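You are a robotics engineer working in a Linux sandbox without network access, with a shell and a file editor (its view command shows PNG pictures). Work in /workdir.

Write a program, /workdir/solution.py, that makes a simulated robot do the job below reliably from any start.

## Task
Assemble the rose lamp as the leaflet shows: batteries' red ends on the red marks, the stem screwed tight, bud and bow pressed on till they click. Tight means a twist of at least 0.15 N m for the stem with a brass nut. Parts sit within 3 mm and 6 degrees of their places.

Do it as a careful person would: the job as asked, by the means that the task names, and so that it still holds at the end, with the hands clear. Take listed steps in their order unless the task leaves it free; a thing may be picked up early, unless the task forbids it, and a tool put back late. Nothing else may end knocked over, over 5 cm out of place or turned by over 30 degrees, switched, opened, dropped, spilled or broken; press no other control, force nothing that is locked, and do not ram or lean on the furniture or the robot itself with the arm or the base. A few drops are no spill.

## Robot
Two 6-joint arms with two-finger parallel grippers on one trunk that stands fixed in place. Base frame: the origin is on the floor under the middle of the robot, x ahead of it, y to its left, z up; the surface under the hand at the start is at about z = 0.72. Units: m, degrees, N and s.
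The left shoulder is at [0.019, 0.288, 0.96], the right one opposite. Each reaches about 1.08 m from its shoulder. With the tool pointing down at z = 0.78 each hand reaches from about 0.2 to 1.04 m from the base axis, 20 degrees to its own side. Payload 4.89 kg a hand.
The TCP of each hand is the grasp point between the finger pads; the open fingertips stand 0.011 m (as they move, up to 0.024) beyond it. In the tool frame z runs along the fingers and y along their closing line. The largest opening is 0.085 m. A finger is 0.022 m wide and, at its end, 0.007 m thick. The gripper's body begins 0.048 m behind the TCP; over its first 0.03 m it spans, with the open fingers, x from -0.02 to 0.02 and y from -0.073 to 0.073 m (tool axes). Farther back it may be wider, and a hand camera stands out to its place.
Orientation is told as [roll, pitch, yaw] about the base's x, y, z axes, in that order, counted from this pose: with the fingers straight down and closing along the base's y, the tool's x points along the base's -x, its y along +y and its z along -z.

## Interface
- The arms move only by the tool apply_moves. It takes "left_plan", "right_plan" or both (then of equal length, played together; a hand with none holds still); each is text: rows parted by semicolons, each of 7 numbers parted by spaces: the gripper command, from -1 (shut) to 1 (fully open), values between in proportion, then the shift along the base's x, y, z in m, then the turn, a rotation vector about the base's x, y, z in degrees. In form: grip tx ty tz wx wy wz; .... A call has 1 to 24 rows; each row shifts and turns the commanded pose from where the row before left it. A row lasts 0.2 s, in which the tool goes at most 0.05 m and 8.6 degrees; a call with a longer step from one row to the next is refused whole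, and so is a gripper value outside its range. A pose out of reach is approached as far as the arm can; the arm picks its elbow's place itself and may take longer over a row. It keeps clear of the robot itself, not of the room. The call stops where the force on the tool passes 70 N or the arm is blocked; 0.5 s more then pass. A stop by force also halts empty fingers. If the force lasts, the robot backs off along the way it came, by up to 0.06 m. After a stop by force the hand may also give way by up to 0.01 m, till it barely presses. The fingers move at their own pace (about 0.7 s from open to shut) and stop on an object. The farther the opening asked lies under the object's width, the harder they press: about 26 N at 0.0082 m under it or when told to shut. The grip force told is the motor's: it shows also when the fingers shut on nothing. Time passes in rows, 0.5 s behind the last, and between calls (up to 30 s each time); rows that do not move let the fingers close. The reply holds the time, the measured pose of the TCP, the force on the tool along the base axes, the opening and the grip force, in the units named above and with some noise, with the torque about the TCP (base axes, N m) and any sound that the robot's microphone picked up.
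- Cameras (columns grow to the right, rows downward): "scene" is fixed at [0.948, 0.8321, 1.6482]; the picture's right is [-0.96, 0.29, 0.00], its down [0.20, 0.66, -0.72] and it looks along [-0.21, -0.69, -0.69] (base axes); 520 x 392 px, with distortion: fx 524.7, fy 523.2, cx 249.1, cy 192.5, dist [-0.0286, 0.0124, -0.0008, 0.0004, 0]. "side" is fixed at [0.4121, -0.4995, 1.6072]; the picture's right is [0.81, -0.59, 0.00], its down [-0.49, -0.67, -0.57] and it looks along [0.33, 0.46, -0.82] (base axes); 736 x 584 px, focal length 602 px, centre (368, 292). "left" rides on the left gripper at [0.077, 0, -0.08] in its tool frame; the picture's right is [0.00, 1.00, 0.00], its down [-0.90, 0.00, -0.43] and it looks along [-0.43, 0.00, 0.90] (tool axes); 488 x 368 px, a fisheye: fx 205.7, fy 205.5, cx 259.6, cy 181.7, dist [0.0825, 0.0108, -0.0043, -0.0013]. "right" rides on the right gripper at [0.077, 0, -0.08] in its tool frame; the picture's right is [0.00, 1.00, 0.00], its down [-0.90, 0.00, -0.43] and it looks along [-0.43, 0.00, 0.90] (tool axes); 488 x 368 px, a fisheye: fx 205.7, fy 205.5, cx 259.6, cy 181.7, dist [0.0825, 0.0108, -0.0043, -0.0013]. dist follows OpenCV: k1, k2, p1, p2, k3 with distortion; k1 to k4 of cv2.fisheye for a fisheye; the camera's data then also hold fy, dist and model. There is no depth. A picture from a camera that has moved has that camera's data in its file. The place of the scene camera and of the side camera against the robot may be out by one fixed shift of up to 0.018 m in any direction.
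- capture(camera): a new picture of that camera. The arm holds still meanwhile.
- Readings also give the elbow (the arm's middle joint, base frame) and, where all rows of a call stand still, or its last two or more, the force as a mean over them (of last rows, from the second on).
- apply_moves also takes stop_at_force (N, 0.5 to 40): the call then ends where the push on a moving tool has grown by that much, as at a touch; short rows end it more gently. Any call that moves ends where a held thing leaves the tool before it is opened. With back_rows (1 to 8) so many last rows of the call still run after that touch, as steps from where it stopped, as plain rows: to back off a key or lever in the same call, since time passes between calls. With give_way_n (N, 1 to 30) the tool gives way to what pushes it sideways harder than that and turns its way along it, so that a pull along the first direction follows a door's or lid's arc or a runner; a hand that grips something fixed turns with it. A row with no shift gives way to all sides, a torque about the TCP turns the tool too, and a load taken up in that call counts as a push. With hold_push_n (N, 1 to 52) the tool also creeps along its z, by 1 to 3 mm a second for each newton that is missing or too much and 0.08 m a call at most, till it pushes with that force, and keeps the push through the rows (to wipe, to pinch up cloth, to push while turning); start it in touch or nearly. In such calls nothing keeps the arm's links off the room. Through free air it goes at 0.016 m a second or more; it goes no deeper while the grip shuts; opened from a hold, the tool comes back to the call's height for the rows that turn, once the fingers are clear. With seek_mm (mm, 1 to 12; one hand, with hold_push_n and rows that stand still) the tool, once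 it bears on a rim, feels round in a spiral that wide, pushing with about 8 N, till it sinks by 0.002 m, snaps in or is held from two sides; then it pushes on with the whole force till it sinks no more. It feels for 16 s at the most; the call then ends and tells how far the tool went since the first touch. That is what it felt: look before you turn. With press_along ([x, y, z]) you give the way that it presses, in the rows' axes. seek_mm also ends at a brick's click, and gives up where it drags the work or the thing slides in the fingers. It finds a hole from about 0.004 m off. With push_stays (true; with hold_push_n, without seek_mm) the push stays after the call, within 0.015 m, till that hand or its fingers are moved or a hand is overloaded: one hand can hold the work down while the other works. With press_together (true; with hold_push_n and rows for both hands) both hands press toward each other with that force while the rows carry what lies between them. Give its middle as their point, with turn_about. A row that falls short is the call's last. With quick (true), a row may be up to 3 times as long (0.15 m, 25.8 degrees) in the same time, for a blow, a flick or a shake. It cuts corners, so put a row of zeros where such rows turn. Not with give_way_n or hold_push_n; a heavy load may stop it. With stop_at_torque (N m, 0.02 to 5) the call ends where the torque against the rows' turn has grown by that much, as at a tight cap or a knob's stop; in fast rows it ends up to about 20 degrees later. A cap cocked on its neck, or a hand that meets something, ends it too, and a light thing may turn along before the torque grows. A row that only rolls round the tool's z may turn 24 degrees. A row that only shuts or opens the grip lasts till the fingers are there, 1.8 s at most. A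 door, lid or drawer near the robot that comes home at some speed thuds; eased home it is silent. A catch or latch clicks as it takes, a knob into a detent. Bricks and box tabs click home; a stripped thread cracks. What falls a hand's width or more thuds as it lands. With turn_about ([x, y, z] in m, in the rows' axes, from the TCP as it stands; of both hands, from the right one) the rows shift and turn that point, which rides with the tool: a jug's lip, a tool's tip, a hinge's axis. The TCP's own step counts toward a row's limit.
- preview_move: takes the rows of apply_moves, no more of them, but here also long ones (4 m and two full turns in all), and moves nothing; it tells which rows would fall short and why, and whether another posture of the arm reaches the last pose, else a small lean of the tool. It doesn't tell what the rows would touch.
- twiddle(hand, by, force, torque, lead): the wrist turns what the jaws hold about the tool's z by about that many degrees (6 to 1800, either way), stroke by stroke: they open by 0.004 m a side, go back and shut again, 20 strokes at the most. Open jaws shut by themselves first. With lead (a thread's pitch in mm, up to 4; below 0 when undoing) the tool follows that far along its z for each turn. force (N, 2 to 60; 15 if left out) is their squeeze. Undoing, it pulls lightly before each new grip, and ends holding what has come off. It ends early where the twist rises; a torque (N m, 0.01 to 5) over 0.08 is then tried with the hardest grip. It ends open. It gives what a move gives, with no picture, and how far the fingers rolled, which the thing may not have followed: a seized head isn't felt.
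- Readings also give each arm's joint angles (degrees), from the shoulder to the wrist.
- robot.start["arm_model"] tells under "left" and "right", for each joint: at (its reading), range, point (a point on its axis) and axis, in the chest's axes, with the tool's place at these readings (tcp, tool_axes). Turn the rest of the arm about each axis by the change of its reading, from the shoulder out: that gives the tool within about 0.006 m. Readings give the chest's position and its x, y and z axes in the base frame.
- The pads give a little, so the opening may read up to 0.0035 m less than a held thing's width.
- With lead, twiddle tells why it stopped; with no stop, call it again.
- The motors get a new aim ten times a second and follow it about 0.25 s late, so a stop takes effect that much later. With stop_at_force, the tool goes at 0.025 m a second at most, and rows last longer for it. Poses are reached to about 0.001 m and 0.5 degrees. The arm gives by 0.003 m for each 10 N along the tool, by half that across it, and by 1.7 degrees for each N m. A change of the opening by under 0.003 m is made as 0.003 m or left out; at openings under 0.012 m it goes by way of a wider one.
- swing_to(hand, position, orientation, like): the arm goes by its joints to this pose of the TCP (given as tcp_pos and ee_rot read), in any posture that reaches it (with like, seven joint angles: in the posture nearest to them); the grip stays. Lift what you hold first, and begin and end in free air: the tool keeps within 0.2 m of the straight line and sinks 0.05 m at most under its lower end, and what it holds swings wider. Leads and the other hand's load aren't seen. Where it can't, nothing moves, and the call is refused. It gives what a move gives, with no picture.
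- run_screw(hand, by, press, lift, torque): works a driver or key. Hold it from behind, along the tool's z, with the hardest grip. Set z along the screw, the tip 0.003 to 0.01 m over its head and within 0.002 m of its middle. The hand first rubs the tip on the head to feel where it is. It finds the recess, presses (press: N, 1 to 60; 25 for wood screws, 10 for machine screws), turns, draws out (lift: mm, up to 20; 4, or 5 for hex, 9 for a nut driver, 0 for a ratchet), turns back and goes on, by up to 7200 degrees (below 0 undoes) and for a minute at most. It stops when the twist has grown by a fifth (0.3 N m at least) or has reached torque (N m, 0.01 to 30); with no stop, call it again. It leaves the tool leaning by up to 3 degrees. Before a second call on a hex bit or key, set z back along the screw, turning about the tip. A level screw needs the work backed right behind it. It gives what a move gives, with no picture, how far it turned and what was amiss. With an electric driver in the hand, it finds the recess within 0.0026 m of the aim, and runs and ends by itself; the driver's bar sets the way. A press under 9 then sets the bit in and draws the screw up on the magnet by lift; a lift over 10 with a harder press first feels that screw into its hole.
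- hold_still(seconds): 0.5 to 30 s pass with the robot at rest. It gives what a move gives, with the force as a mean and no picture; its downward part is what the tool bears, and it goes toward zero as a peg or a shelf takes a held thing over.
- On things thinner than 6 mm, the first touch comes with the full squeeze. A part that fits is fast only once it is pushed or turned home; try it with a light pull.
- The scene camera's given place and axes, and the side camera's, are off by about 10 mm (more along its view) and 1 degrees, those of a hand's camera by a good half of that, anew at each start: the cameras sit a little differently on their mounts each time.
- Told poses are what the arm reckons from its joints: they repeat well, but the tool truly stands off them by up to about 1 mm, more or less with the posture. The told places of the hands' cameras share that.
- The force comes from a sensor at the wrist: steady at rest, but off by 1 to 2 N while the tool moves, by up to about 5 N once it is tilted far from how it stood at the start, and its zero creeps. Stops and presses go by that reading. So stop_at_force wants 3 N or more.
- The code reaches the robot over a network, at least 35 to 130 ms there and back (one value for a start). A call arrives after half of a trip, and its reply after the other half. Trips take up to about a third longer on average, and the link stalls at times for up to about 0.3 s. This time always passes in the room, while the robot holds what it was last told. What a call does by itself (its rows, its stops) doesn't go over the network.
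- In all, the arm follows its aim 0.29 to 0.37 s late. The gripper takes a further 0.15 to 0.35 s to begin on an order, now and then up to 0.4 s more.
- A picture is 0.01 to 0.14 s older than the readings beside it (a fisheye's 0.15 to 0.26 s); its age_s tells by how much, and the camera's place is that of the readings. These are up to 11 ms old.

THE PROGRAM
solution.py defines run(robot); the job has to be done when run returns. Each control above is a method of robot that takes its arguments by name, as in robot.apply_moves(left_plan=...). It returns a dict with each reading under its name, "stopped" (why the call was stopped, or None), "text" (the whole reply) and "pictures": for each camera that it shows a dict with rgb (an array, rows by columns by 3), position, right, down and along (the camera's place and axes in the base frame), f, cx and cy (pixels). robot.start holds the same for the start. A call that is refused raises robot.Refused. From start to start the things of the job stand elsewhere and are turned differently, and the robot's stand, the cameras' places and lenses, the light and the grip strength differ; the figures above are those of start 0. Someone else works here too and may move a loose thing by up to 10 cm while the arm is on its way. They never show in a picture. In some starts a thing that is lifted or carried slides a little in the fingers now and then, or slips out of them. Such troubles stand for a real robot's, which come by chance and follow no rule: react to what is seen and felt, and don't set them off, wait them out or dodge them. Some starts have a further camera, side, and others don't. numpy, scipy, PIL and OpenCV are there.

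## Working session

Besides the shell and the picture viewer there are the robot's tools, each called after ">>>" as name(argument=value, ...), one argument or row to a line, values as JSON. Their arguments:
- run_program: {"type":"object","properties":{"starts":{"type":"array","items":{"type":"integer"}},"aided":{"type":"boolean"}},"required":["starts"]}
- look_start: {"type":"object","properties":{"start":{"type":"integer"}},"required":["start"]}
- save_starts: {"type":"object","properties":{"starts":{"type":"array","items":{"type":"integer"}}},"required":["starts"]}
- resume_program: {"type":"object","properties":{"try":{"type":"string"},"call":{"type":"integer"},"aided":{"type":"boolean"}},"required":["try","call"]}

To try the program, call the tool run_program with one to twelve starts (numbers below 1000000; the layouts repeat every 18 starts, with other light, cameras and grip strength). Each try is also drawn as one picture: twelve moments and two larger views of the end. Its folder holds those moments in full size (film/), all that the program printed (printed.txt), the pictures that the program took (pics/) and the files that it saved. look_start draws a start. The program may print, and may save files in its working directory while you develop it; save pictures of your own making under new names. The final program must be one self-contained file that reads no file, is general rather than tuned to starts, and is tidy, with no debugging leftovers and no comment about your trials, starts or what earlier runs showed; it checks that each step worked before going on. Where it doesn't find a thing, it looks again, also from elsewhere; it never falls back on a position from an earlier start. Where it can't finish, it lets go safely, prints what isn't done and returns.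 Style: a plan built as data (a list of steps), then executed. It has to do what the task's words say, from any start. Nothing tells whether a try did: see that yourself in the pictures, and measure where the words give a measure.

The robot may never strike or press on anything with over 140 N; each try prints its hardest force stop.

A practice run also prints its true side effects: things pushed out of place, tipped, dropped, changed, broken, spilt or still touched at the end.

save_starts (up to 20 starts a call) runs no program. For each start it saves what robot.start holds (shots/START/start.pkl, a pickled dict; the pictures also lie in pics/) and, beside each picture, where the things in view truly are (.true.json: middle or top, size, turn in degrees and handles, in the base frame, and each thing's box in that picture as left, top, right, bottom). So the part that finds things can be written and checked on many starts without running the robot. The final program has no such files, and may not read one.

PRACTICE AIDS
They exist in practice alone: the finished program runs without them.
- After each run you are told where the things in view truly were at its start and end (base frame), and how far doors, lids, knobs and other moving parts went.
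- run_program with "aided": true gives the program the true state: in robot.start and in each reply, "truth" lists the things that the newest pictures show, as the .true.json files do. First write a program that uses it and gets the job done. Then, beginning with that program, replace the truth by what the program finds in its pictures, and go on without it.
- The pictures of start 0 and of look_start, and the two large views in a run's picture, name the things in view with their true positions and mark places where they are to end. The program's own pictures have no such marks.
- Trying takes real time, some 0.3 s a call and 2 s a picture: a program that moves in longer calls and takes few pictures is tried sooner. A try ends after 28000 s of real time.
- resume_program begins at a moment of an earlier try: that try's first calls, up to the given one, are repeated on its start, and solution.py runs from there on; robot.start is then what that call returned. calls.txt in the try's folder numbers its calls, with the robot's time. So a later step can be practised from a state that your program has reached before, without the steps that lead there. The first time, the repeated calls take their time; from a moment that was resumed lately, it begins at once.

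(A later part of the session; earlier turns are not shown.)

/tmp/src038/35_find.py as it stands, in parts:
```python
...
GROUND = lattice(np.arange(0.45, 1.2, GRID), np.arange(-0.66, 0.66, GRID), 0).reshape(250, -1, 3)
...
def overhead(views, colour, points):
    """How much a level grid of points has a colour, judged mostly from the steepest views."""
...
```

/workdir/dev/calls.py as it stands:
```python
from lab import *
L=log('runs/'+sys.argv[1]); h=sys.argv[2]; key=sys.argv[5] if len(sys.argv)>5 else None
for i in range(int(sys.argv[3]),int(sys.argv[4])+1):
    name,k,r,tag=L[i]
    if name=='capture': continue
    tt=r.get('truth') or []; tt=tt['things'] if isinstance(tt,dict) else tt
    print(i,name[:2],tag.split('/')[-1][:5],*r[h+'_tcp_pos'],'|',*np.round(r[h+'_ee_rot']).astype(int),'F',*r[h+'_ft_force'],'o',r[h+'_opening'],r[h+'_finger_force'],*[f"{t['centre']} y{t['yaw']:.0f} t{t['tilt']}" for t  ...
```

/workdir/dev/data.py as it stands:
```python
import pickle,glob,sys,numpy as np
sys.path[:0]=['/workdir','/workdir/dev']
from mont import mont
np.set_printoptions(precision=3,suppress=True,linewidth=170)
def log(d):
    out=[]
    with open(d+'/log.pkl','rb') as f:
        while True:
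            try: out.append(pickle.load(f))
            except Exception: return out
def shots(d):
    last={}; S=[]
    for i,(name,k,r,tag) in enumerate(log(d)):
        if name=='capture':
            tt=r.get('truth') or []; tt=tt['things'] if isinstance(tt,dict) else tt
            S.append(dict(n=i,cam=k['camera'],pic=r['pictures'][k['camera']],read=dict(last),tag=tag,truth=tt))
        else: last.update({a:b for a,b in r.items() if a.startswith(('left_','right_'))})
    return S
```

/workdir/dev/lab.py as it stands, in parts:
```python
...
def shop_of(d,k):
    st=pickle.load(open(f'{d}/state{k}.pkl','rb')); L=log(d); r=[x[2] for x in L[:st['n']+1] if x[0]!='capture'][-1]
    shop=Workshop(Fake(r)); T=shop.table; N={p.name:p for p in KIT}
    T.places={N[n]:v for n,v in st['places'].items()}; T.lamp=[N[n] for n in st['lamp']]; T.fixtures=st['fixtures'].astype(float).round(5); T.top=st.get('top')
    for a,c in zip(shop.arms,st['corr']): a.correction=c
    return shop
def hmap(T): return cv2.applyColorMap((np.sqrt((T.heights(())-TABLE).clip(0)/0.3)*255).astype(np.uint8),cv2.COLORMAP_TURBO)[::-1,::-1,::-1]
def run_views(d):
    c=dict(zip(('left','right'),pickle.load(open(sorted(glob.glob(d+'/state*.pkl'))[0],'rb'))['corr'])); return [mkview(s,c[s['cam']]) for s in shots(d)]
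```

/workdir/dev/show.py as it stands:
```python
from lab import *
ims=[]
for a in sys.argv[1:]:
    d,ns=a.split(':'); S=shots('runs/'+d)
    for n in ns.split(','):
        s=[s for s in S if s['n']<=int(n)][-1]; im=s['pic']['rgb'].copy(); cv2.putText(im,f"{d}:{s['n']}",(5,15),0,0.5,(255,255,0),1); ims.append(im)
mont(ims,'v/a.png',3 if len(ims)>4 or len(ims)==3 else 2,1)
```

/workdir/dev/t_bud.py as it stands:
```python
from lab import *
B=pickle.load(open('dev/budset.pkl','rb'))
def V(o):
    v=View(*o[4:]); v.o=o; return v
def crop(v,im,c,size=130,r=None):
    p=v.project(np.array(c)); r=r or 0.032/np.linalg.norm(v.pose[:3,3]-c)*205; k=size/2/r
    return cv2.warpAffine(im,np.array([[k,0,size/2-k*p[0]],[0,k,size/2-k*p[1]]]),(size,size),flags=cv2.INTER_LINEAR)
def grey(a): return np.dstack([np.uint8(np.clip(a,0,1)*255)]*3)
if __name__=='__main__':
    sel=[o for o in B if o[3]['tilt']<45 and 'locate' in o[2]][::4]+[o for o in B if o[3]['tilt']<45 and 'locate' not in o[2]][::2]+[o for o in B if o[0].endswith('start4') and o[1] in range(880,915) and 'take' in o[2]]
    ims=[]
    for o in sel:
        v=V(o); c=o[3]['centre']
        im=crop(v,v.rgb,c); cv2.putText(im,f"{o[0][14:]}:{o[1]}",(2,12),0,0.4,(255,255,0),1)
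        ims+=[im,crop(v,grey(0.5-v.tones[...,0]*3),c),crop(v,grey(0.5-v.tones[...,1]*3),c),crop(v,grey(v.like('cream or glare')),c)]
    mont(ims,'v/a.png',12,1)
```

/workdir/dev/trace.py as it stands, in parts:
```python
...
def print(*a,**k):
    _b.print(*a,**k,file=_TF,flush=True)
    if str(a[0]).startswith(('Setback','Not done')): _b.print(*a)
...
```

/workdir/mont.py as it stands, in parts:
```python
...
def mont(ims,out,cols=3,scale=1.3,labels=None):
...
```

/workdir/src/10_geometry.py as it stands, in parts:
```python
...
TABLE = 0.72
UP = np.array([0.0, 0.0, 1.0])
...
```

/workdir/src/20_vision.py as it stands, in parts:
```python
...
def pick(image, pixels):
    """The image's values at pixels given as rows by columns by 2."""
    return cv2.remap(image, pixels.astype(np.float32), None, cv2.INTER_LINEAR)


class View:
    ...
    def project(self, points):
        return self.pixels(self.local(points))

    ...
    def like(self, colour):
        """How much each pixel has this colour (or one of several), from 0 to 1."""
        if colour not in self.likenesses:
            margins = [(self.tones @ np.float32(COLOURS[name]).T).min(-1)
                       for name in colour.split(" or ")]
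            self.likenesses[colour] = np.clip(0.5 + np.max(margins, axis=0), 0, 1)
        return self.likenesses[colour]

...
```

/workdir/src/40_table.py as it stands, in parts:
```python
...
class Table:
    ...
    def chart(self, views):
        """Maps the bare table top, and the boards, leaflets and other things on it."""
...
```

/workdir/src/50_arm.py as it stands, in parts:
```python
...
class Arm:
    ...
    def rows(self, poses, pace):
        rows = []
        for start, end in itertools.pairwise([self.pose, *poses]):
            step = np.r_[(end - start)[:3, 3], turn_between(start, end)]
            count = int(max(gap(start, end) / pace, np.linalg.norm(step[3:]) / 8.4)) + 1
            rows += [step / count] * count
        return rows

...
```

```bash
cd /workdir && export OMP_NUM_THREADS=1 && F='s/sight [a-z]* .*cam/sight/; s/Setback at .[a-z ]*.:/!!/'; echo "--12"; W=150 X='==\|held' ./tl 039_start12 "Done: tighten" | sed "$F" | head -24; grep -n "limit" -B3 -A3 runs/039_start12/trace.txt | cut -c1-200| sed "$F"; echo "--17";  W=150 ./tl 039_start17 "Done: lay in the first" | sed "$F" | head -20; echo "--14";  W=150 ./tl 039_start14 "Done: press the bud" "Done: put the dome" | sed "$F"; echo "--7";  W=150 ./tl 039_start7 "Done: slide the red" "Done: slide the pink" | sed "$F"; grep -B1 "is taken" runs/039_start1[46]/trace.txt | cut -c1-90
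```

```text
--12
Done: tighten the stem.
 522 locate leaf sleeve [0.9249 0.1657 0.737 ] tilt 0 | err [-0.1 -0.3 0. ] 0
 522 grasp left relay lean 0 tilt 0 open 0.030 roll -70 cost 0.05
 535 took 0.0135 seen-hold [0. 0.3 0. ]
 543 feel False [-0.4 0.2 -0.9] [-0.5 0.7 0.7]
 544 feel True [ 0.3 0. 18.9] [-0.7 0.5 1.2]
 546 put [0.657 0.198 0.839] tilt 1
 564 locate leaf sleeve [0.6655 0.1758 0.7309] tilt 80 | err [ 0.5 -0.2 0.9] 80
 564 grasp right relay lean 0 tilt 33 open 0.030 roll -62 cost 0.24
 574 feel True [ 0.2 -0.9 3.6] [0.9 0.3 1.1]
!! something is in the way of the leaf sleeve.
 586 locate leaf sleeve [0.6657 0.1761 0.7309] tilt 80 | err [-0.3 0.1 0.9] 80
 586 grasp left relay lean 0 tilt 50 open 0.030 roll 49 cost 0.22
 594 feel True [ 0. -0.7 4.3] [-3.3 2. -1.2]
!! something is in the way of the leaf sleeve.
 604 locate leaf sleeve [0.6605 0.1801 0.7309] tilt 81 | err [-0.5 0.1 0.9] 80
 604 grasp left relay lean 0 tilt 34 open 0.030 roll 54 cost 0.23
 612 feel True [-0.2 -0.5 11.4] [-1.3 2.3 -0.3]
!! something is in the way of the leaf sleeve.
 622 locate leaf sleeve [0.6605 0.1801 0.7309] tilt 81 | err [-0.5 0.1 0.9] 80
 622 grasp right relay lean 0 tilt 25 open 0.030 roll -63 cost 0.24
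 632 feel True [ 0.5 -0. 5. ] [0.1 0.1 1.1]
!! something is in the way of the leaf sleeve.
 644 locate leaf sleeve [0.6607 0.1806 0.7309] tilt 80 | err [-0.3 0.6 0.9] 80
4-    64 sight [-0.    0.    0.23] a 0.86
5-    73 locate first battery [ 0.6438 -0.1522  0.7267] tilt 0 | err [-0.2 -1.2 -0.3] true tilt 0 yaw 98.2/98.0
6-    73 grasp right relay lean 0 tilt 30 open 0.066 roll 5 cost 2.33
7:  >> 82 149.1 ['stopped in row 1 (right hand): the force on the tool passed its limit at 70 N (the readings are from after the stop); the commanded pose is now the me']
8-!! the fingers did not close well on the first battery.
9-    87 sight [-0.01  0.    0.23] a 0.85
10-    105 locate first battery [ 0.6471 -0.1177  0.7267] tilt 0 | err [ 0.1 -0.7 -0.3] true tilt 36 yaw 90.2/90.0
--17
Done: lay in the first battery.
 139 sight [-0. 0. 0.22] a 0.83
 142 sight [-0. 0. 0.22] a 0.85
 152 feel False [-0. 0.2 -1.1] [ 0. -0.3 -0.2]
 153 secure False excess -8.1
 162 locate second battery [ 0.7304 -0.1518 0.7267] tilt 0 | err [-55.6 6.2 -8.3] 0 yaw -96.6/83.0
 162 grasp right relay lean 0 tilt 30 open 0.066 roll 13 cost 11.10
 170 feel True [-0.4 0. 6. ] [ 0.8 0.3 -0.9]
!! something is in the way of the second battery.
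 174 sight [0. 0. 0.22] a 0.81
 183 feel False [-0.1 -0.2 -0.3] [ 1.3 -0.7 0.1]
 184 secure False excess -7.3
 193 locate second battery [ 0.7303 -0.1514 0.7267] tilt 0 | err [-55.7 6.6 -8.3] 0 yaw -96.5/83.0
 193 grasp right relay lean 0 tilt 30 open 0.058 roll 13 cost 11.10
 200 feel True [0.2 0.4 4.1] [ 0.3 1. -0.2]
!! something is in the way of the second battery.
 204 sight [0. 0. 0.22] a 0.81
 213 feel False [-0.4 0.1 -0.6] [0.8 0.3 1. ]
 214 secure False excess -7.6
 223 locate second battery [ 0.7301 -0.1516 0.7267] tilt 0 | err [-55.9 6.4 -8.3] 0 yaw -96.7/83.0
--14
Done: press the bud on.
 1015 locate dome [ 0.6985 -0.3671 0.813 ] tilt 0 | err [ 0.5 -0.1 0. ] 0
 1015 grasp right direct tilt 0 open 0.038 roll 7 cost 0.00
 1028 took 0.0221 seen-hold [0.1 0. 0. ]
 >> 1029 2040.5 ['stopped in row 24 (right hand): the force on the tool passed its limit at 84 N (the readings are from after the stop); the commande
!! the right arm was stopped: stopped in row 24 (right hand): the force on the tool passed its limit at 84 N (the readings 
 1037 feel False [ 0.2 -0. 0.9] [ 1. 0.4 -1.9]
 1038 feel True [ 0. 0.1 11.5] [ 0.3 0.8 -0.8]
 1040 put [ 0.705 -0.246 0.983] tilt 0
 1058 locate dome [ 0.6794 -0.2627 0.813 ] tilt 0 | err [0.4 0.3 0. ] 0
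 1058 grasp right direct tilt 0 open 0.038 roll 0 cost 0.00
 1069 took 0.0216 seen-hold [ 0.1 0. -0. ]
 1072 sight [0.03 0.01 0.3 ] a 0.34 drift [-0.2 0.2 0. ] 
 1085 feel True [ 0.8 -0.3 4.8] [ 1.1 2. -1.4]
 1090 sight [ 0. -0. 0.35] a 0.67
 1097 feel True [-0. 0.2 6.5] [0.5 1.1 0.1]
 1098 secure True excess -0.5
Done: put the dome on.
--7
Done: slide the red cup on.
 766 locate pink cup [ 0.6799 -0.0765 0.7392] tilt 0 | err [ 0.9 0.5 -5.8] 0
 766 grasp right direct tilt 0 open 0.051 roll 3 cost 0.00
 779 took 0.0343 seen-hold [-2.9 0. -0. ]
 782 sight [-0. 0. 0.29] a 0.76 drift [-0.2 -0.2 0. ] 
 790 feel False [1. 0. 2.] [ 1.1 -0.7 4.4]
!! the lamp is not under the pink cup.
 798 feel False [ 0.4 0.1 -0.2] [ 0.2 -0.6 1.1]
 800 feel False [ 0.2 -0.1 0.2] [ 1. -0.3 0.9]
 802 put [ 0.876 -0.318 0.836] tilt 0
 811 locate pink cup [ 0.8757 -0.3177 0.7392] tilt 0 | err [-0.3 0.3 0.2] 0
 811 grasp right direct tilt 0 open 0.051 roll 20 cost 0.00
 824 took 0.0357 seen-hold [ 0.4 -0.4 0. ]
 827 sight [-0. 0. 0.29] a 0.80 drift [ 0.1 -0.1 0. ] 
 835 feel True [ 0.4 0.5 12.3] [ 1.4 -0.3 1.7]
 840 feel True [ 0.5 -0.2 12.9] [ 0.1 -0.4 2.1]
 845 feel True [-0.4 0.4 4.5] [ 0.7 -1.3 2.2]
 850 sight [-0. 0. 0.3] a 0.88
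 857 feel True [0.7 0.4 5.1] [ 0.6 -0.8 2.8]
 858 secure True excess -1.9
Done: slide the pink cup on.
runs/039_start14/trace.txt-    346 took 0.0067 seen-hold [-0.7  4.8  2.6]
runs/039_start14/trace.txt:Setback at 'screw the stem on': the spot for the stem is taken.
--
runs/039_start16/trace.txt-    403 took 0.0068 seen-hold [-1.5 -1.5  1.2]
runs/039_start16/trace.txt:Setback at 'screw the stem on': the spot for the stem is taken.
--
runs/039_start16/trace.txt-    567 took 0.0068 seen-hold [-0.4 -0.8 -0. ]
runs/039_start16/trace.txt:Setback at 'screw the stem on': the spot for the stem is taken.
--
runs/039_start16/trace.txt-    853 took 0.046 seen-hold [-0.7  0.4 -0. ]
runs/039_start16/trace.txt:Setback at 'slide the calyx on': the spot for the calyx is take
--
runs/039_start16/trace.txt-    1106 took 0.0508 seen-hold [-0.1 -0.1 -0. ]
runs/039_start16/trace.txt:Setback at 'slide the red cup on': the spot for the red cup is 
```

```bash
cd /workdir && export OMP_NUM_THREADS=1 && ./py dev/show.py 039_start12:540,564,573,81 039_start17:162,169 039_start14:1033,351 039_start16:408,572,858,1111; ./py dev/calls.py 039_start14 right 1027 1031 dome; ./py dev/calls.py 039_start12 left 542 546 sleeve;  ./py dev/calls.py 039_start12 right 80 84 battery; ./py - <<'E'
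from lab import *
L=log('runs/039_start14'); print(np.array([[float(x) for x in r.split()] for r in L[1029][1]['right_plan'].split(';')])[:,1:].cumsum(0)[::2].round(3)); print(L[1029][2]['text'][:900])
E
```

```text
1028 ap take 0.6986 -0.3669 0.9263 | 0 0 -14 F 0.2 1.4 -4.0 o 0.0221 30.0 [0.698, -0.367, 0.833] y137 t0
1029 ap sight 0.8251 -0.001 1.0237 | 0 -2 60 F 0.8 3.8 3.7 o 0.0221 30.2 [0.819, -0.008, 0.931] y-153 t8
1030 ap put_d 0.7747 -0.2053 0.9921 | 0 -2 30 F 0.8 1.4 -2.3 o 0.0221 29.1 [0.766, -0.209, 0.899] y177 t8
1031 ho put_d 0.7747 -0.2054 0.9921 | 0 -2 30 F 0.6 1.5 -2.4 o 0.0221 29.7 [0.766, -0.209, 0.899] y177 t8
542 ap put_d 0.6568 0.1981 0.815 | 0 0 15 F -1.0 0.1 0.7 o 0.0135 44.1 [0.657, 0.198, 0.797] y17 t2
543 ap feel 0.6566 0.1984 0.7746 | 0 0 15 F -0.5 0.7 0.7 o 0.0135 44.4 [0.657, 0.199, 0.756] y17 t2
544 ap feel 0.6573 0.1982 0.7694 | 0 1 15 F -0.7 0.5 1.2 o 0.0135 44.1 [0.658, 0.198, 0.751] y17 t2
545 ap put_d 0.6574 0.1982 0.7694 | 0 0 15 F -0.8 0.2 1.0 o 0.028 0.4 [0.649, 0.192, 0.742] y30 t48
546 ap put_d 0.6566 0.1983 0.8394 | 0 1 15 F -0.8 0.4 0.0 o 0.028 0.1 [0.665, 0.176, 0.73] y3 t80
81 ap feel 0.6293 -0.1541 0.7459 | 0 -30 8 F 0.6 0.4 -0.2 o 0.0665 0.1 [0.644, -0.151, 0.727] y98 t0 [0.674, -0.438, 0.727] y117 t0
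82 ap take 0.6283 -0.1543 0.7505 | 1 -31 8 F 0.7 0.3 -0.5 o 0.0272 0.2 [0.647, -0.125, 0.727] y90 t22 [0.674, -0.438, 0.727] y117 t0
83 ap take 0.6286 -0.1547 0.7501 | 1 -31 8 F 0.5 0.4 -0.7 o 0.066 0.1 [0.647, -0.117, 0.727] y90 t36 [0.674, -0.438, 0.727] y117 t0
84 ap take 0.6288 -0.1545 0.7751 | 1 -31 8 F 0.8 0.5 -1.5 o 0.066 0.1 [0.647, -0.117, 0.727] y90 t36 [0.674, -0.438, 0.727] y117 t0
[[ 0.     0.     0.033  0.     0.     0.   ]
 [ 0.     0.     0.099  0.     0.     0.   ]
 [ 0.     0.     0.165  0.     0.     0.   ]
 [ 0.007  0.029  0.165  0.008 -0.005  6.673]
 [ 0.021  0.086  0.165  0.019 -0.012 19.82 ]
 [ 0.036  0.143  0.165  0.024 -0.018 32.665]
 [ 0.05   0.2    0.165  0.022 -0.022 45.181]
 [ 0.064  0.257  0.165  0.015 -0.024 57.357]
 [ 0.078  0.315  0.165  0.002 -0.025 69.2  ]
 [ 0.085  0.343  0.165 -0.007 -0.024 75.   ]
 [ 0.11   0.352  0.105 -0.007 -0.024 75.   ]
 [ 0.134  0.36   0.046 -0.007 -0.024 75.   ]]
time: 2040.5
left_tcp_pos: [0.4195, 0.4994, 0.999]
left_ee_rot: [0.0, 0.0, -0.3]
left_ft_force: [-0.4, 0.1, 0.8]
left_moment: [0.01, -0.05, -0.02]
left_opening: 0.0328
left_finger_force: 0.1
left_joint angles: [-33.8, -17.6, 0.0, 126.1, 108.4, 90.0, -34.1]
left_elbow: [-0.0431, 0.343, 1.365]
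right_tcp_pos: [0.8251, -0.001, 1.0237]
right_ee_rot: [0.3, -2.3, 60.2]
right_ft_force: [0.8, 3.8, 3.7]
right_moment: [0.02, 0.18, -0.12]
right_opening: 0.0221
right_finger_force: 30.2
right_joint angles: [19.4, 62.8, 0.0, 11.2, 75.5, 88.3, -40.8]
right_elbow: [0.414, -0.2879, 1.1551]
right joints allow a turn about the tool's z of: [210.0, -130.0]
chest position: [-0.0003, -0.0001, 0.9599]
chest axes: [[1.0, 0.0, 0.0002], [0.0, 1.0, 0.0], [-0.0002, 0.0, 1.0]]
stops so far: 1, the hardest at 84 N
stopped in row 24 (right hand): the force on the tool passed its limit at 84 N (the readings are from aft
```

View /workdir/v/a.png

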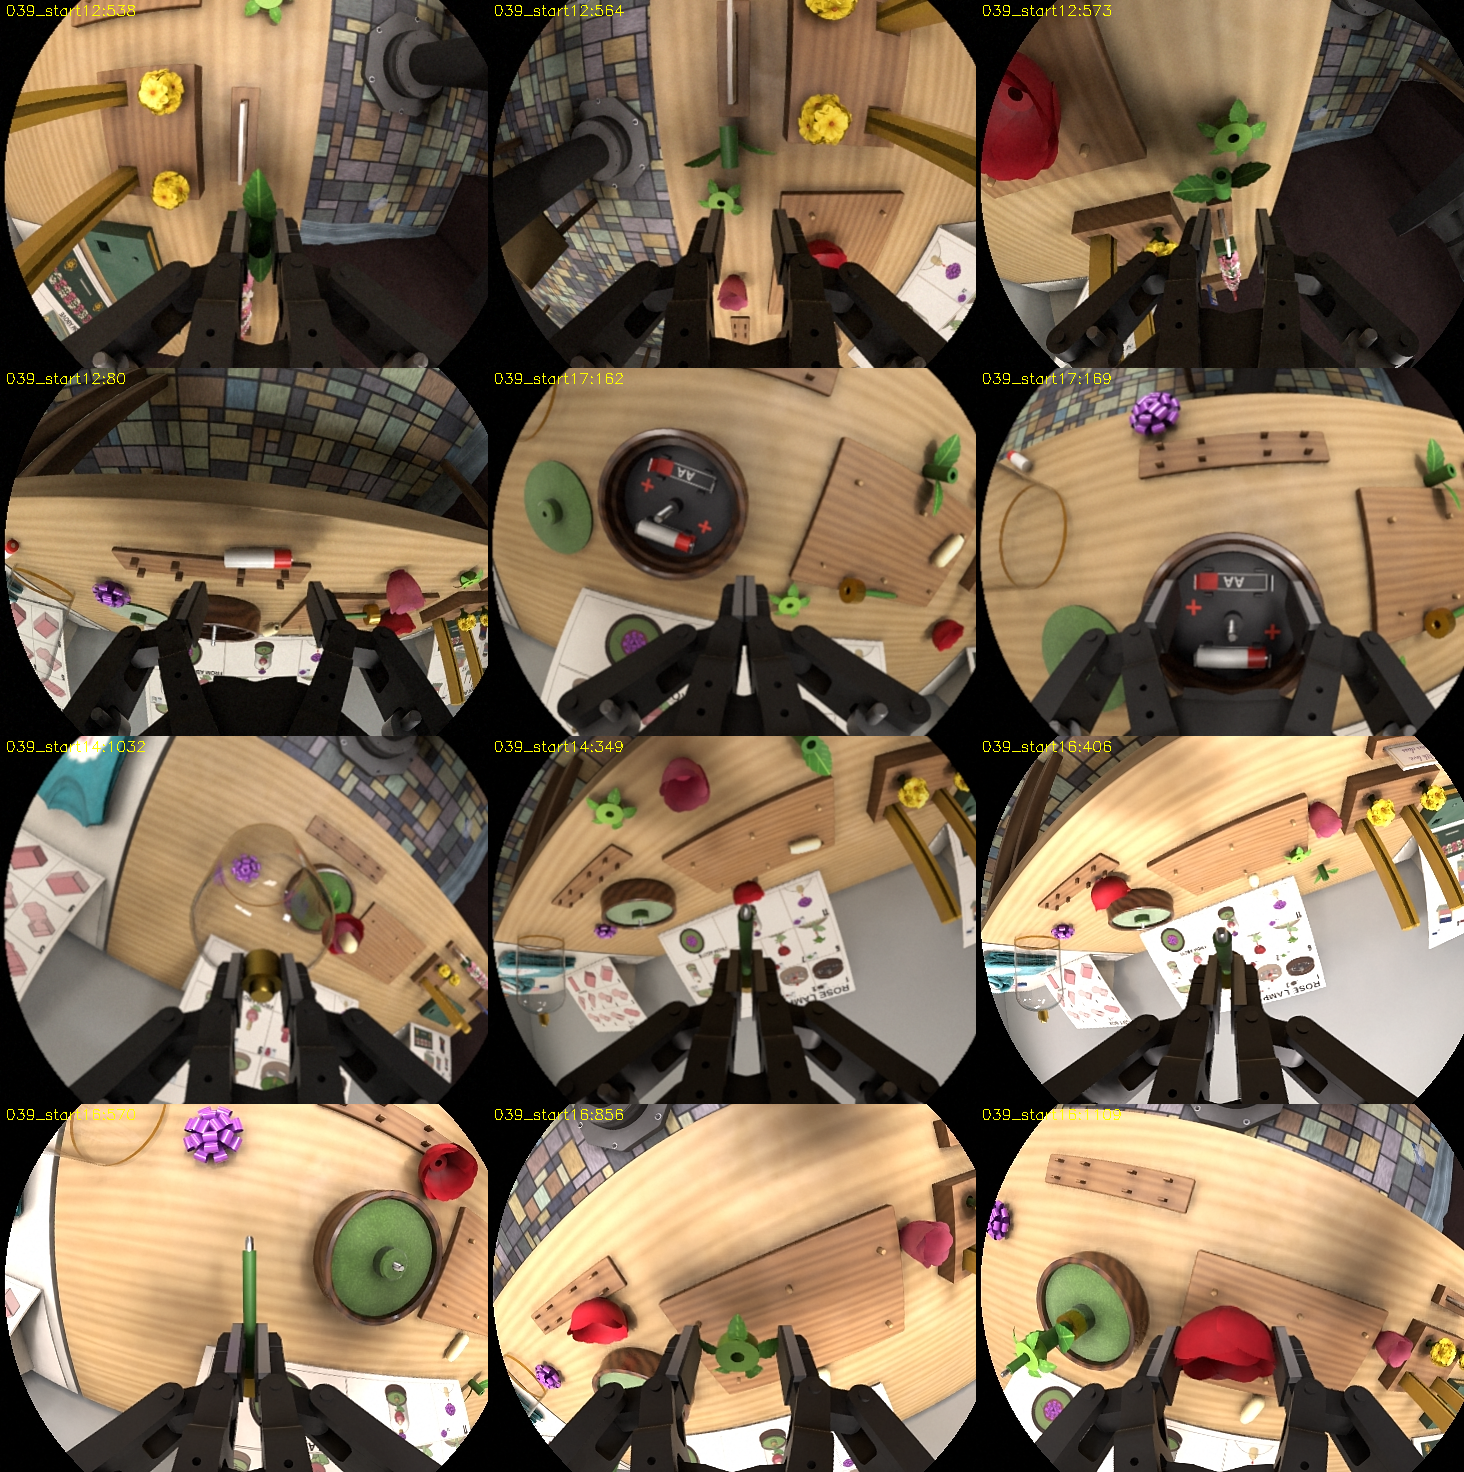

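```bash
cd /workdir && export OMP_NUM_THREADS=1 && ./py - <<'E'
from lab import *
def TT(r):
    tt=r.get('truth') or []; return tt['things'] if isinstance(tt,dict) else tt
L=log('runs/039_start14')
for i in (1010,1028,1029,1032):
    print(i,[(t['name'][-9:],t['centre'],t['yaw'],t['tilt']) for t in TT(L[i][2]) if any(k in t['name'] for k in ('base','sleeve','red petal','leaflet'))])
L=log('runs/037_start1')
for i,(n,k,r,tag) in enumerate(L):
    if 'passed its limit' in r['text']: print(i,tag,r['right_joint angles'],L[i-1][2]['right_joint angles'],r['right_tcp_pos'],L[i-1][2]['right_tcp_pos'],r['stopped'])
# pose misses and elbow angles over all moves
R=[]
for d in sorted(glob.glob('runs/039_*')):
    last=None
    for i,(n,k,r,tag) in enumerate(log(d)):
        if n=='apply_moves' and len(k)==1:
            h=list(k)[0][:-5]; rows=np.array([[float(x) for x in q.split()] for q in k[h+'_plan'].split(';')])
            miss=np.linalg.norm(np.array(r[h+'_tcp_pos'])-last[h+'_tcp_pos']-rows[:,1:4].sum(0))
            if abs(rows[:,1:]).sum()>0 and 'stroke' not in tag and tag!='/carry_out': R.append((r[h+'_joint angles'][3],miss*1000,r['time']-last['time']-0.2*len(rows),d[-8:],i,tag[11:]))
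        if n!='capture': last=r
E=np.array([x[:3] for x in R])
for lo,hi in ((-90,10),(10,15),(15,20),(20,25),(25,35),(35,180)):
    m=(E[:,0]>=lo)&(E[:,0]<hi)
    if m.any(): print(lo,hi,m.sum(),'miss',np.percentile(E[m,1],[50,90,100]),'extra t',np.percentile(E[m,2],[50,90,100]))
print(*sorted(R,key=lambda x:-x[1])[:6],sep='\n')
E
```

```text
1010 [('lamp base', [0.768, -0.087, 0.745], -76.0, 0), ('wo leaves', [0.768, -0.087, 0.791], -154.0, 0), ('petal cup', [0.767, -0.087, 0.839], -127.0, 0)]
1028 [('lamp base', [0.768, -0.087, 0.745], -76.0, 0), ('wo leaves', [0.768, -0.087, 0.791], -154.0, 0), ('petal cup', [0.767, -0.087, 0.839], -127.0, 0)]
1029 [('lamp base', [0.767, -0.088, 0.745], -76.0, 0), ('wo leaves', [0.767, -0.087, 0.788], -154.0, 0), ('petal cup', [0.769, -0.085, 0.836], -132.0, 15), ('p leaflet', [1.034, -0.01, 0.853], -90.0, 0)]
1032 [('lamp base', [0.767, -0.088, 0.745], -76.0, 0), ('wo leaves', [0.767, -0.087, 0.791], -154.0, 0), ('petal cup', [0.767, -0.088, 0.839], -131.0, 0), ('p leaflet', [1.034, -0.01, 0.853], -90.0, 0)]
539 /carry_out/secure/feel [19.2, 52.5, 0.0, 56.8, 109.2, 89.8, 4.1] [19.2, 51.7, 0.0, 55.6, 107.3, 89.8, 4.1] [0.7777, -0.0274, 0.8466] [0.7784, -0.0275, 0.8642] stopped in row 21 (right hand): the force on the tool passed its limit at 70 N (the readings are from after the stop); the commanded pose is now the measured one
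10 15 8 miss [ 0.558 16.478 52.335] extra t [0.7  0.93 1.  ]
15 20 124 miss [0.67  1.112 1.864] extra t [ 0.8  0.9 19.6]
20 25 149 miss [ 0.646  1.175 18.007] extra t [ 0.8   0.92 20.4 ]
25 35 315 miss [ 0.639  1.152 17.717] extra t [0.8 0.9 1.6]
35 180 3219 miss [  0.644   1.164 270.814] extra t [ 0.8  0.9 20.8]
(46.9, np.float64(270.8140159020578), -1.9999999999999774, '9_start4', 228, 'sight')
(54.3, np.float64(259.2884179615434), -1.6999999999999775, '_start14', 283, 'put_down')
(68.3, np.float64(253.48807025380887), -3.3000000000000007, '9_start3', 961, 'sight')
(11.2, np.float64(52.33498638578217), 0.9999999999999538, '_start14', 1029, 'sight')
(62.9, np.float64(24.653186406629086), 0.10000000000018172, '_start16', 1343, 'secure')
(22.0, np.float64(18.007334061431834), 0.6999999999998181, '9_start3', 1065, 'secure')
```

```bash
cd /workdir && export OMP_NUM_THREADS=1 && cat > dev/t_chart.py <<'E'
from t_bud import *
ims=[]
for s in sys.argv[1:]:
    d='runs/039_start'+s; V=[v for v in run_views(d) if 'survey' in v.s['tag']][:14]; T=shop_of(d,0).table
    T.chart(V)
    def seen(c,h=0.): return overhead(V,c,GROUND+UP*(TABLE+h))
    w=np.s_[30:160]
    ims+=[np.uint8(np.dstack([seen('wood',0.008),seen('table',0.008),seen('white',0.03)])*255)[w][::-1,::-1],grey(seen('brown',0.014))[w][::-1,::-1],hmap(T)[::-1][w][::-1]]
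mont([np.ascontiguousarray(i) for i in ims],'v/a.png',3,1.2)
E
./py dev/t_chart.py 12 16 17 9 13 3
```

```text
(no output)
```

View /workdir/v/a.png

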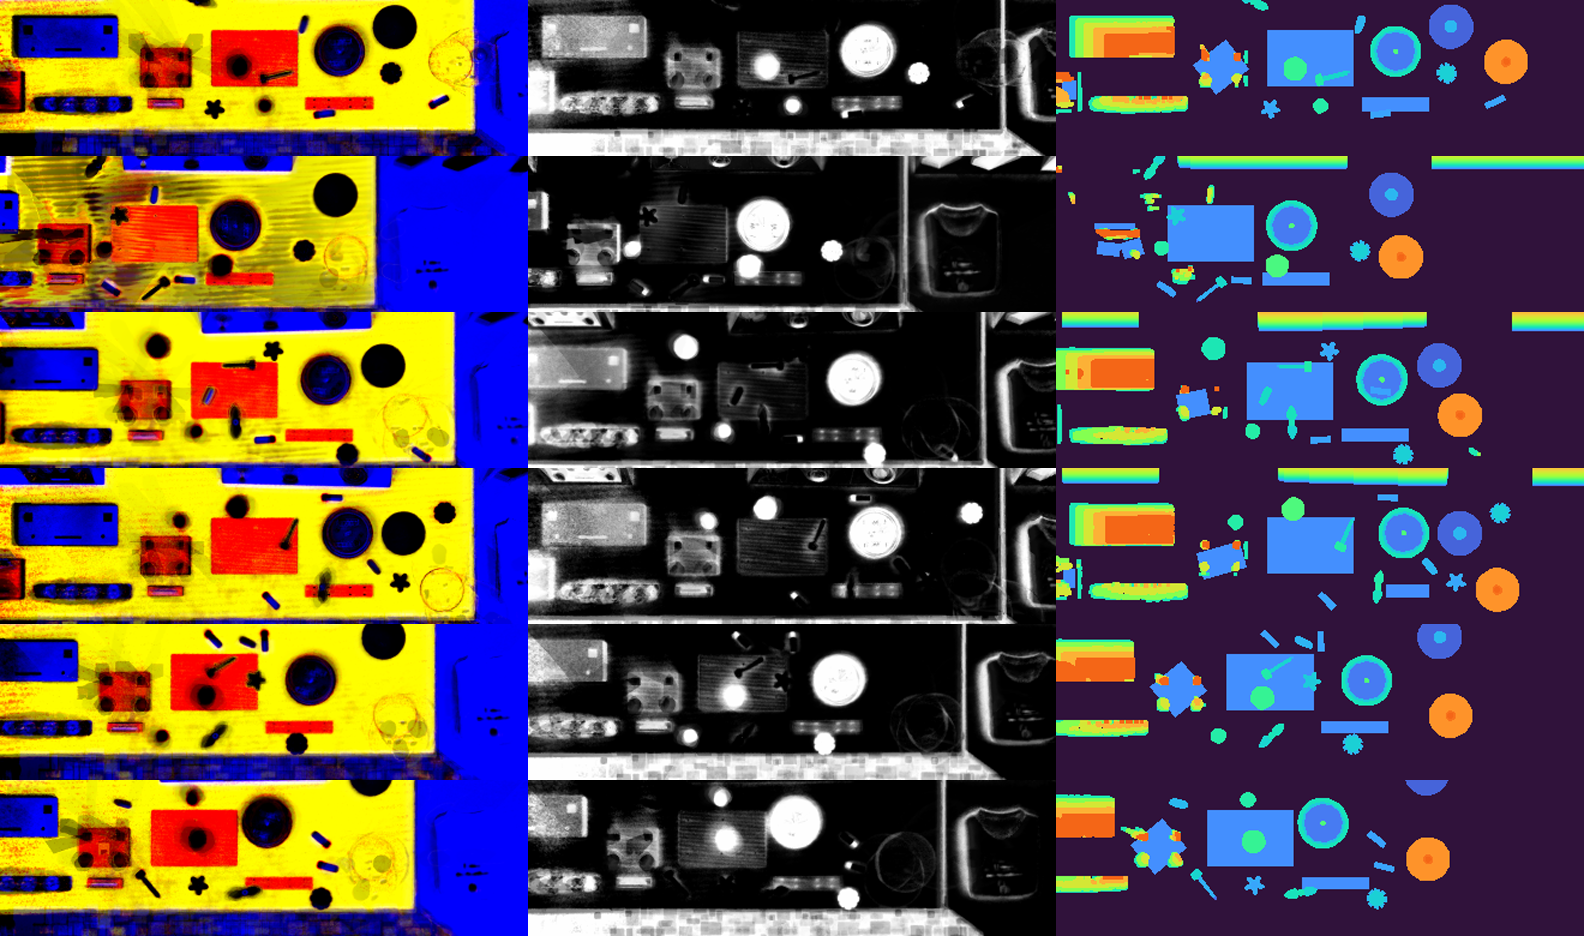

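```bash
cd /workdir && export OMP_NUM_THREADS=1 && ./py - <<'E'
from t_bud import *
d='runs/039_start16'; A=run_views(d); ims=[]
for dd in sorted(glob.glob('runs/039_*')):
    S=shots(dd)[:14]; print(dd[-2:],[round(float(np.mean([(s['pic']['rgb'][...,0]>250).mean() for s in S if s['cam']==c])),2) for c in ('left','right')],end=' ')
print()
for v in [A[2],A[4]]+[v for v in A if v.s['n']>1740][-3:-1]+[A[13]]:
    t=v.tones; ims+=[v.rgb,grey(0.5-t[...,0]*3),grey(0.5-t[...,1]*3),np.uint8(np.dstack([v.like('wood'),v.like('table'),v.like('cream or glare')])*255)]
    px=v.rgb.reshape(-1,3).astype(int); px=px[(px[:,0]>px[:,2]+35)&(px[:,1]>px[:,2]+15)]
    print(v.s['cam'],[tuple(np.median(px[abs(px[:,2]-b)<3],0).astype(int).tolist()) for b in range(100,220,15) if (abs(px[:,2]-b)<3).sum()>30], 'bud',pick(v.rgb,v.project(np.array([0.83,0.273,0.729]))[None,None])[0,0])
mont(ims,'v/a.png',4,0.75)
E
```

```text
10 [0.01, 0.0] 11 [0.02, 0.0] 12 [0.03, 0.01] 13 [0.01, 0.0] 14 [0.01, 0.0] 15 [0.0, 0.0] 16 [0.33, 0.01] 17 [0.06, 0.0] t3 [0.0, 0.0] t4 [0.02, 0.0] t7 [0.01, 0.02] t9 [0.02, 0.0] 
left [(173, 134, 100), (200, 154, 115), (219, 174, 130), (243, 196, 145), (254, 218, 160), (255, 235, 175), (255, 250, 190), (255, 255, 204)] bud [255 255 242]
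left [(162, 143, 100), (202, 156, 115), (227, 178, 130), (248, 199, 145), (255, 217, 160), (255, 232, 175), (255, 249, 190), (255, 253, 205)] bud [255 255 246]
left [(177, 136, 100), (204, 154, 115), (224, 173, 130), (245, 197, 145), (255, 218, 160), (255, 235, 175), (255, 248, 190), (255, 254, 205)] bud [255 255 255]
left [(176, 135, 100), (203, 153, 115), (225, 172, 130), (244, 196, 145), (254, 218, 160), (255, 235, 175), (255, 250, 190), (255, 255, 205)] bud [255 254 254]
right [(180, 143, 100), (198, 159, 115), (213, 174, 130), (227, 187, 144), (206, 183, 160), (217, 197, 176), (230, 210, 190)] bud [254 242 195]
```

View /workdir/v/a.png

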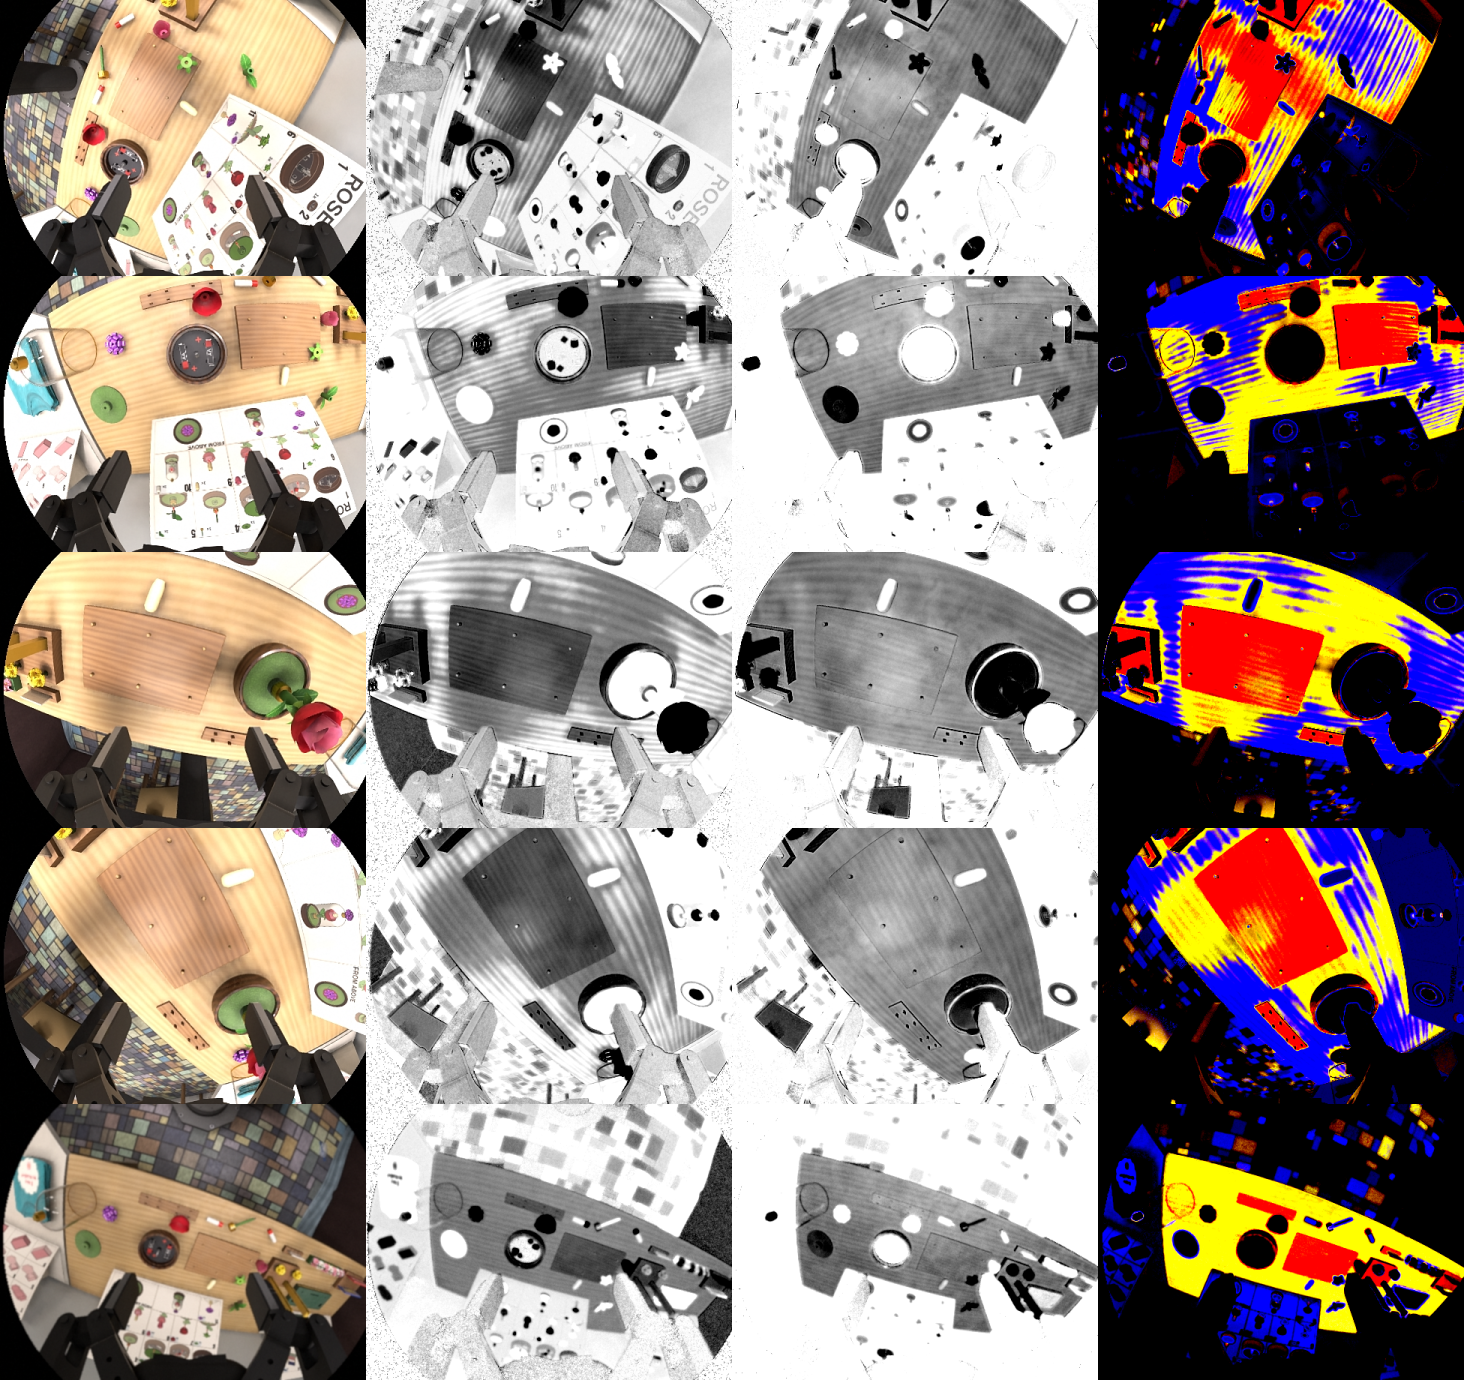

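```bash
cd /workdir && export OMP_NUM_THREADS=1 && ./py - <<'E'
from lab import *
def wood(rgb,hi):
    logs=np.log(rgb+np.float32(6)); tones=np.dstack([-np.diff(logs),logs[...,1]]); red=cv2.dilate(rgb[...,0],np.ones((3,3)))[::3,::3]
    lit=cv2.blur(tones,(3,3))[::3,::3][(red>64)&(red<hi)]; w=np.array([.2,.32,5.])
    for r in (.15,.1,.05,.04):
        near=lit[np.hypot(*(lit-w)[:,:2].T)<r]; w=np.median(near,0) if len(near)>50 else w
    return w
for s in (16,17,12,9,3,13):
    S=shots('runs/039_start%d'%s)
    for c in ('left','right'):
        W=np.array([wood(x['pic']['rgb'],252) for x in S if x['cam']==c])
        print(s,c,len(W),*[np.percentile(W[:,i],[0,5,50,95,100]) for i in range(3)])
E
```

```text
16 left 264 [0.181 0.207 0.215 0.281 0.302] [0.251 0.264 0.297 0.326 0.332] [4.314 5.007 5.205 5.258 5.284]
16 right 110 [0.202 0.203 0.209 0.216 0.241] [0.299 0.301 0.318 0.334 0.354] [4.706 4.927 5.031 5.109 5.121]
17 left 7 [0.195 0.195 0.2   0.201 0.202] [0.327 0.329 0.346 0.351 0.353] [5.026 5.046 5.146 5.199 5.199]
17 right 68 [0.187 0.188 0.194 0.203 0.211] [0.3   0.306 0.325 0.343 0.351] [4.869 4.893 4.999 5.11  5.133]
12 left 54 [0.215 0.215 0.219 0.223 0.233] [0.314 0.315 0.328 0.34  0.342] [4.735 4.925 5.07  5.136 5.163]
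12 right 76 [0.17  0.171 0.177 0.184 0.19 ] [0.291 0.3   0.32  0.335 0.341] [4.909 4.99  5.091 5.181 5.255]
9 left 12 [0.196 0.197 0.2   0.251 0.3  ] [0.328 0.331 0.341 0.35  0.353] [4.533 4.72  5.045 5.106 5.115]
9 right 110 [0.213 0.217 0.223 0.234 0.238] [0.321 0.327 0.342 0.361 0.369] [4.386 4.783 4.943 5.02  5.062]
3 left 88 [0.2   0.202 0.21  0.222 0.271] [0.292 0.302 0.321 0.337 0.35 ] [4.49  4.737 4.945 5.053 5.095]
3 right 83 [0.18  0.182 0.189 0.199 0.218] [0.278 0.282 0.299 0.322 0.331] [4.307 4.81  4.913 5.046 5.091]
13 left 29 [0.187 0.189 0.193 0.204 0.207] [0.308 0.315 0.326 0.332 0.333] [4.818 4.9   5.067 5.146 5.175]
13 right 74 [0.174 0.177 0.185 0.189 0.192] [0.293 0.306 0.325 0.339 0.34 ] [4.786 4.832 4.937 5.031 5.076]
```

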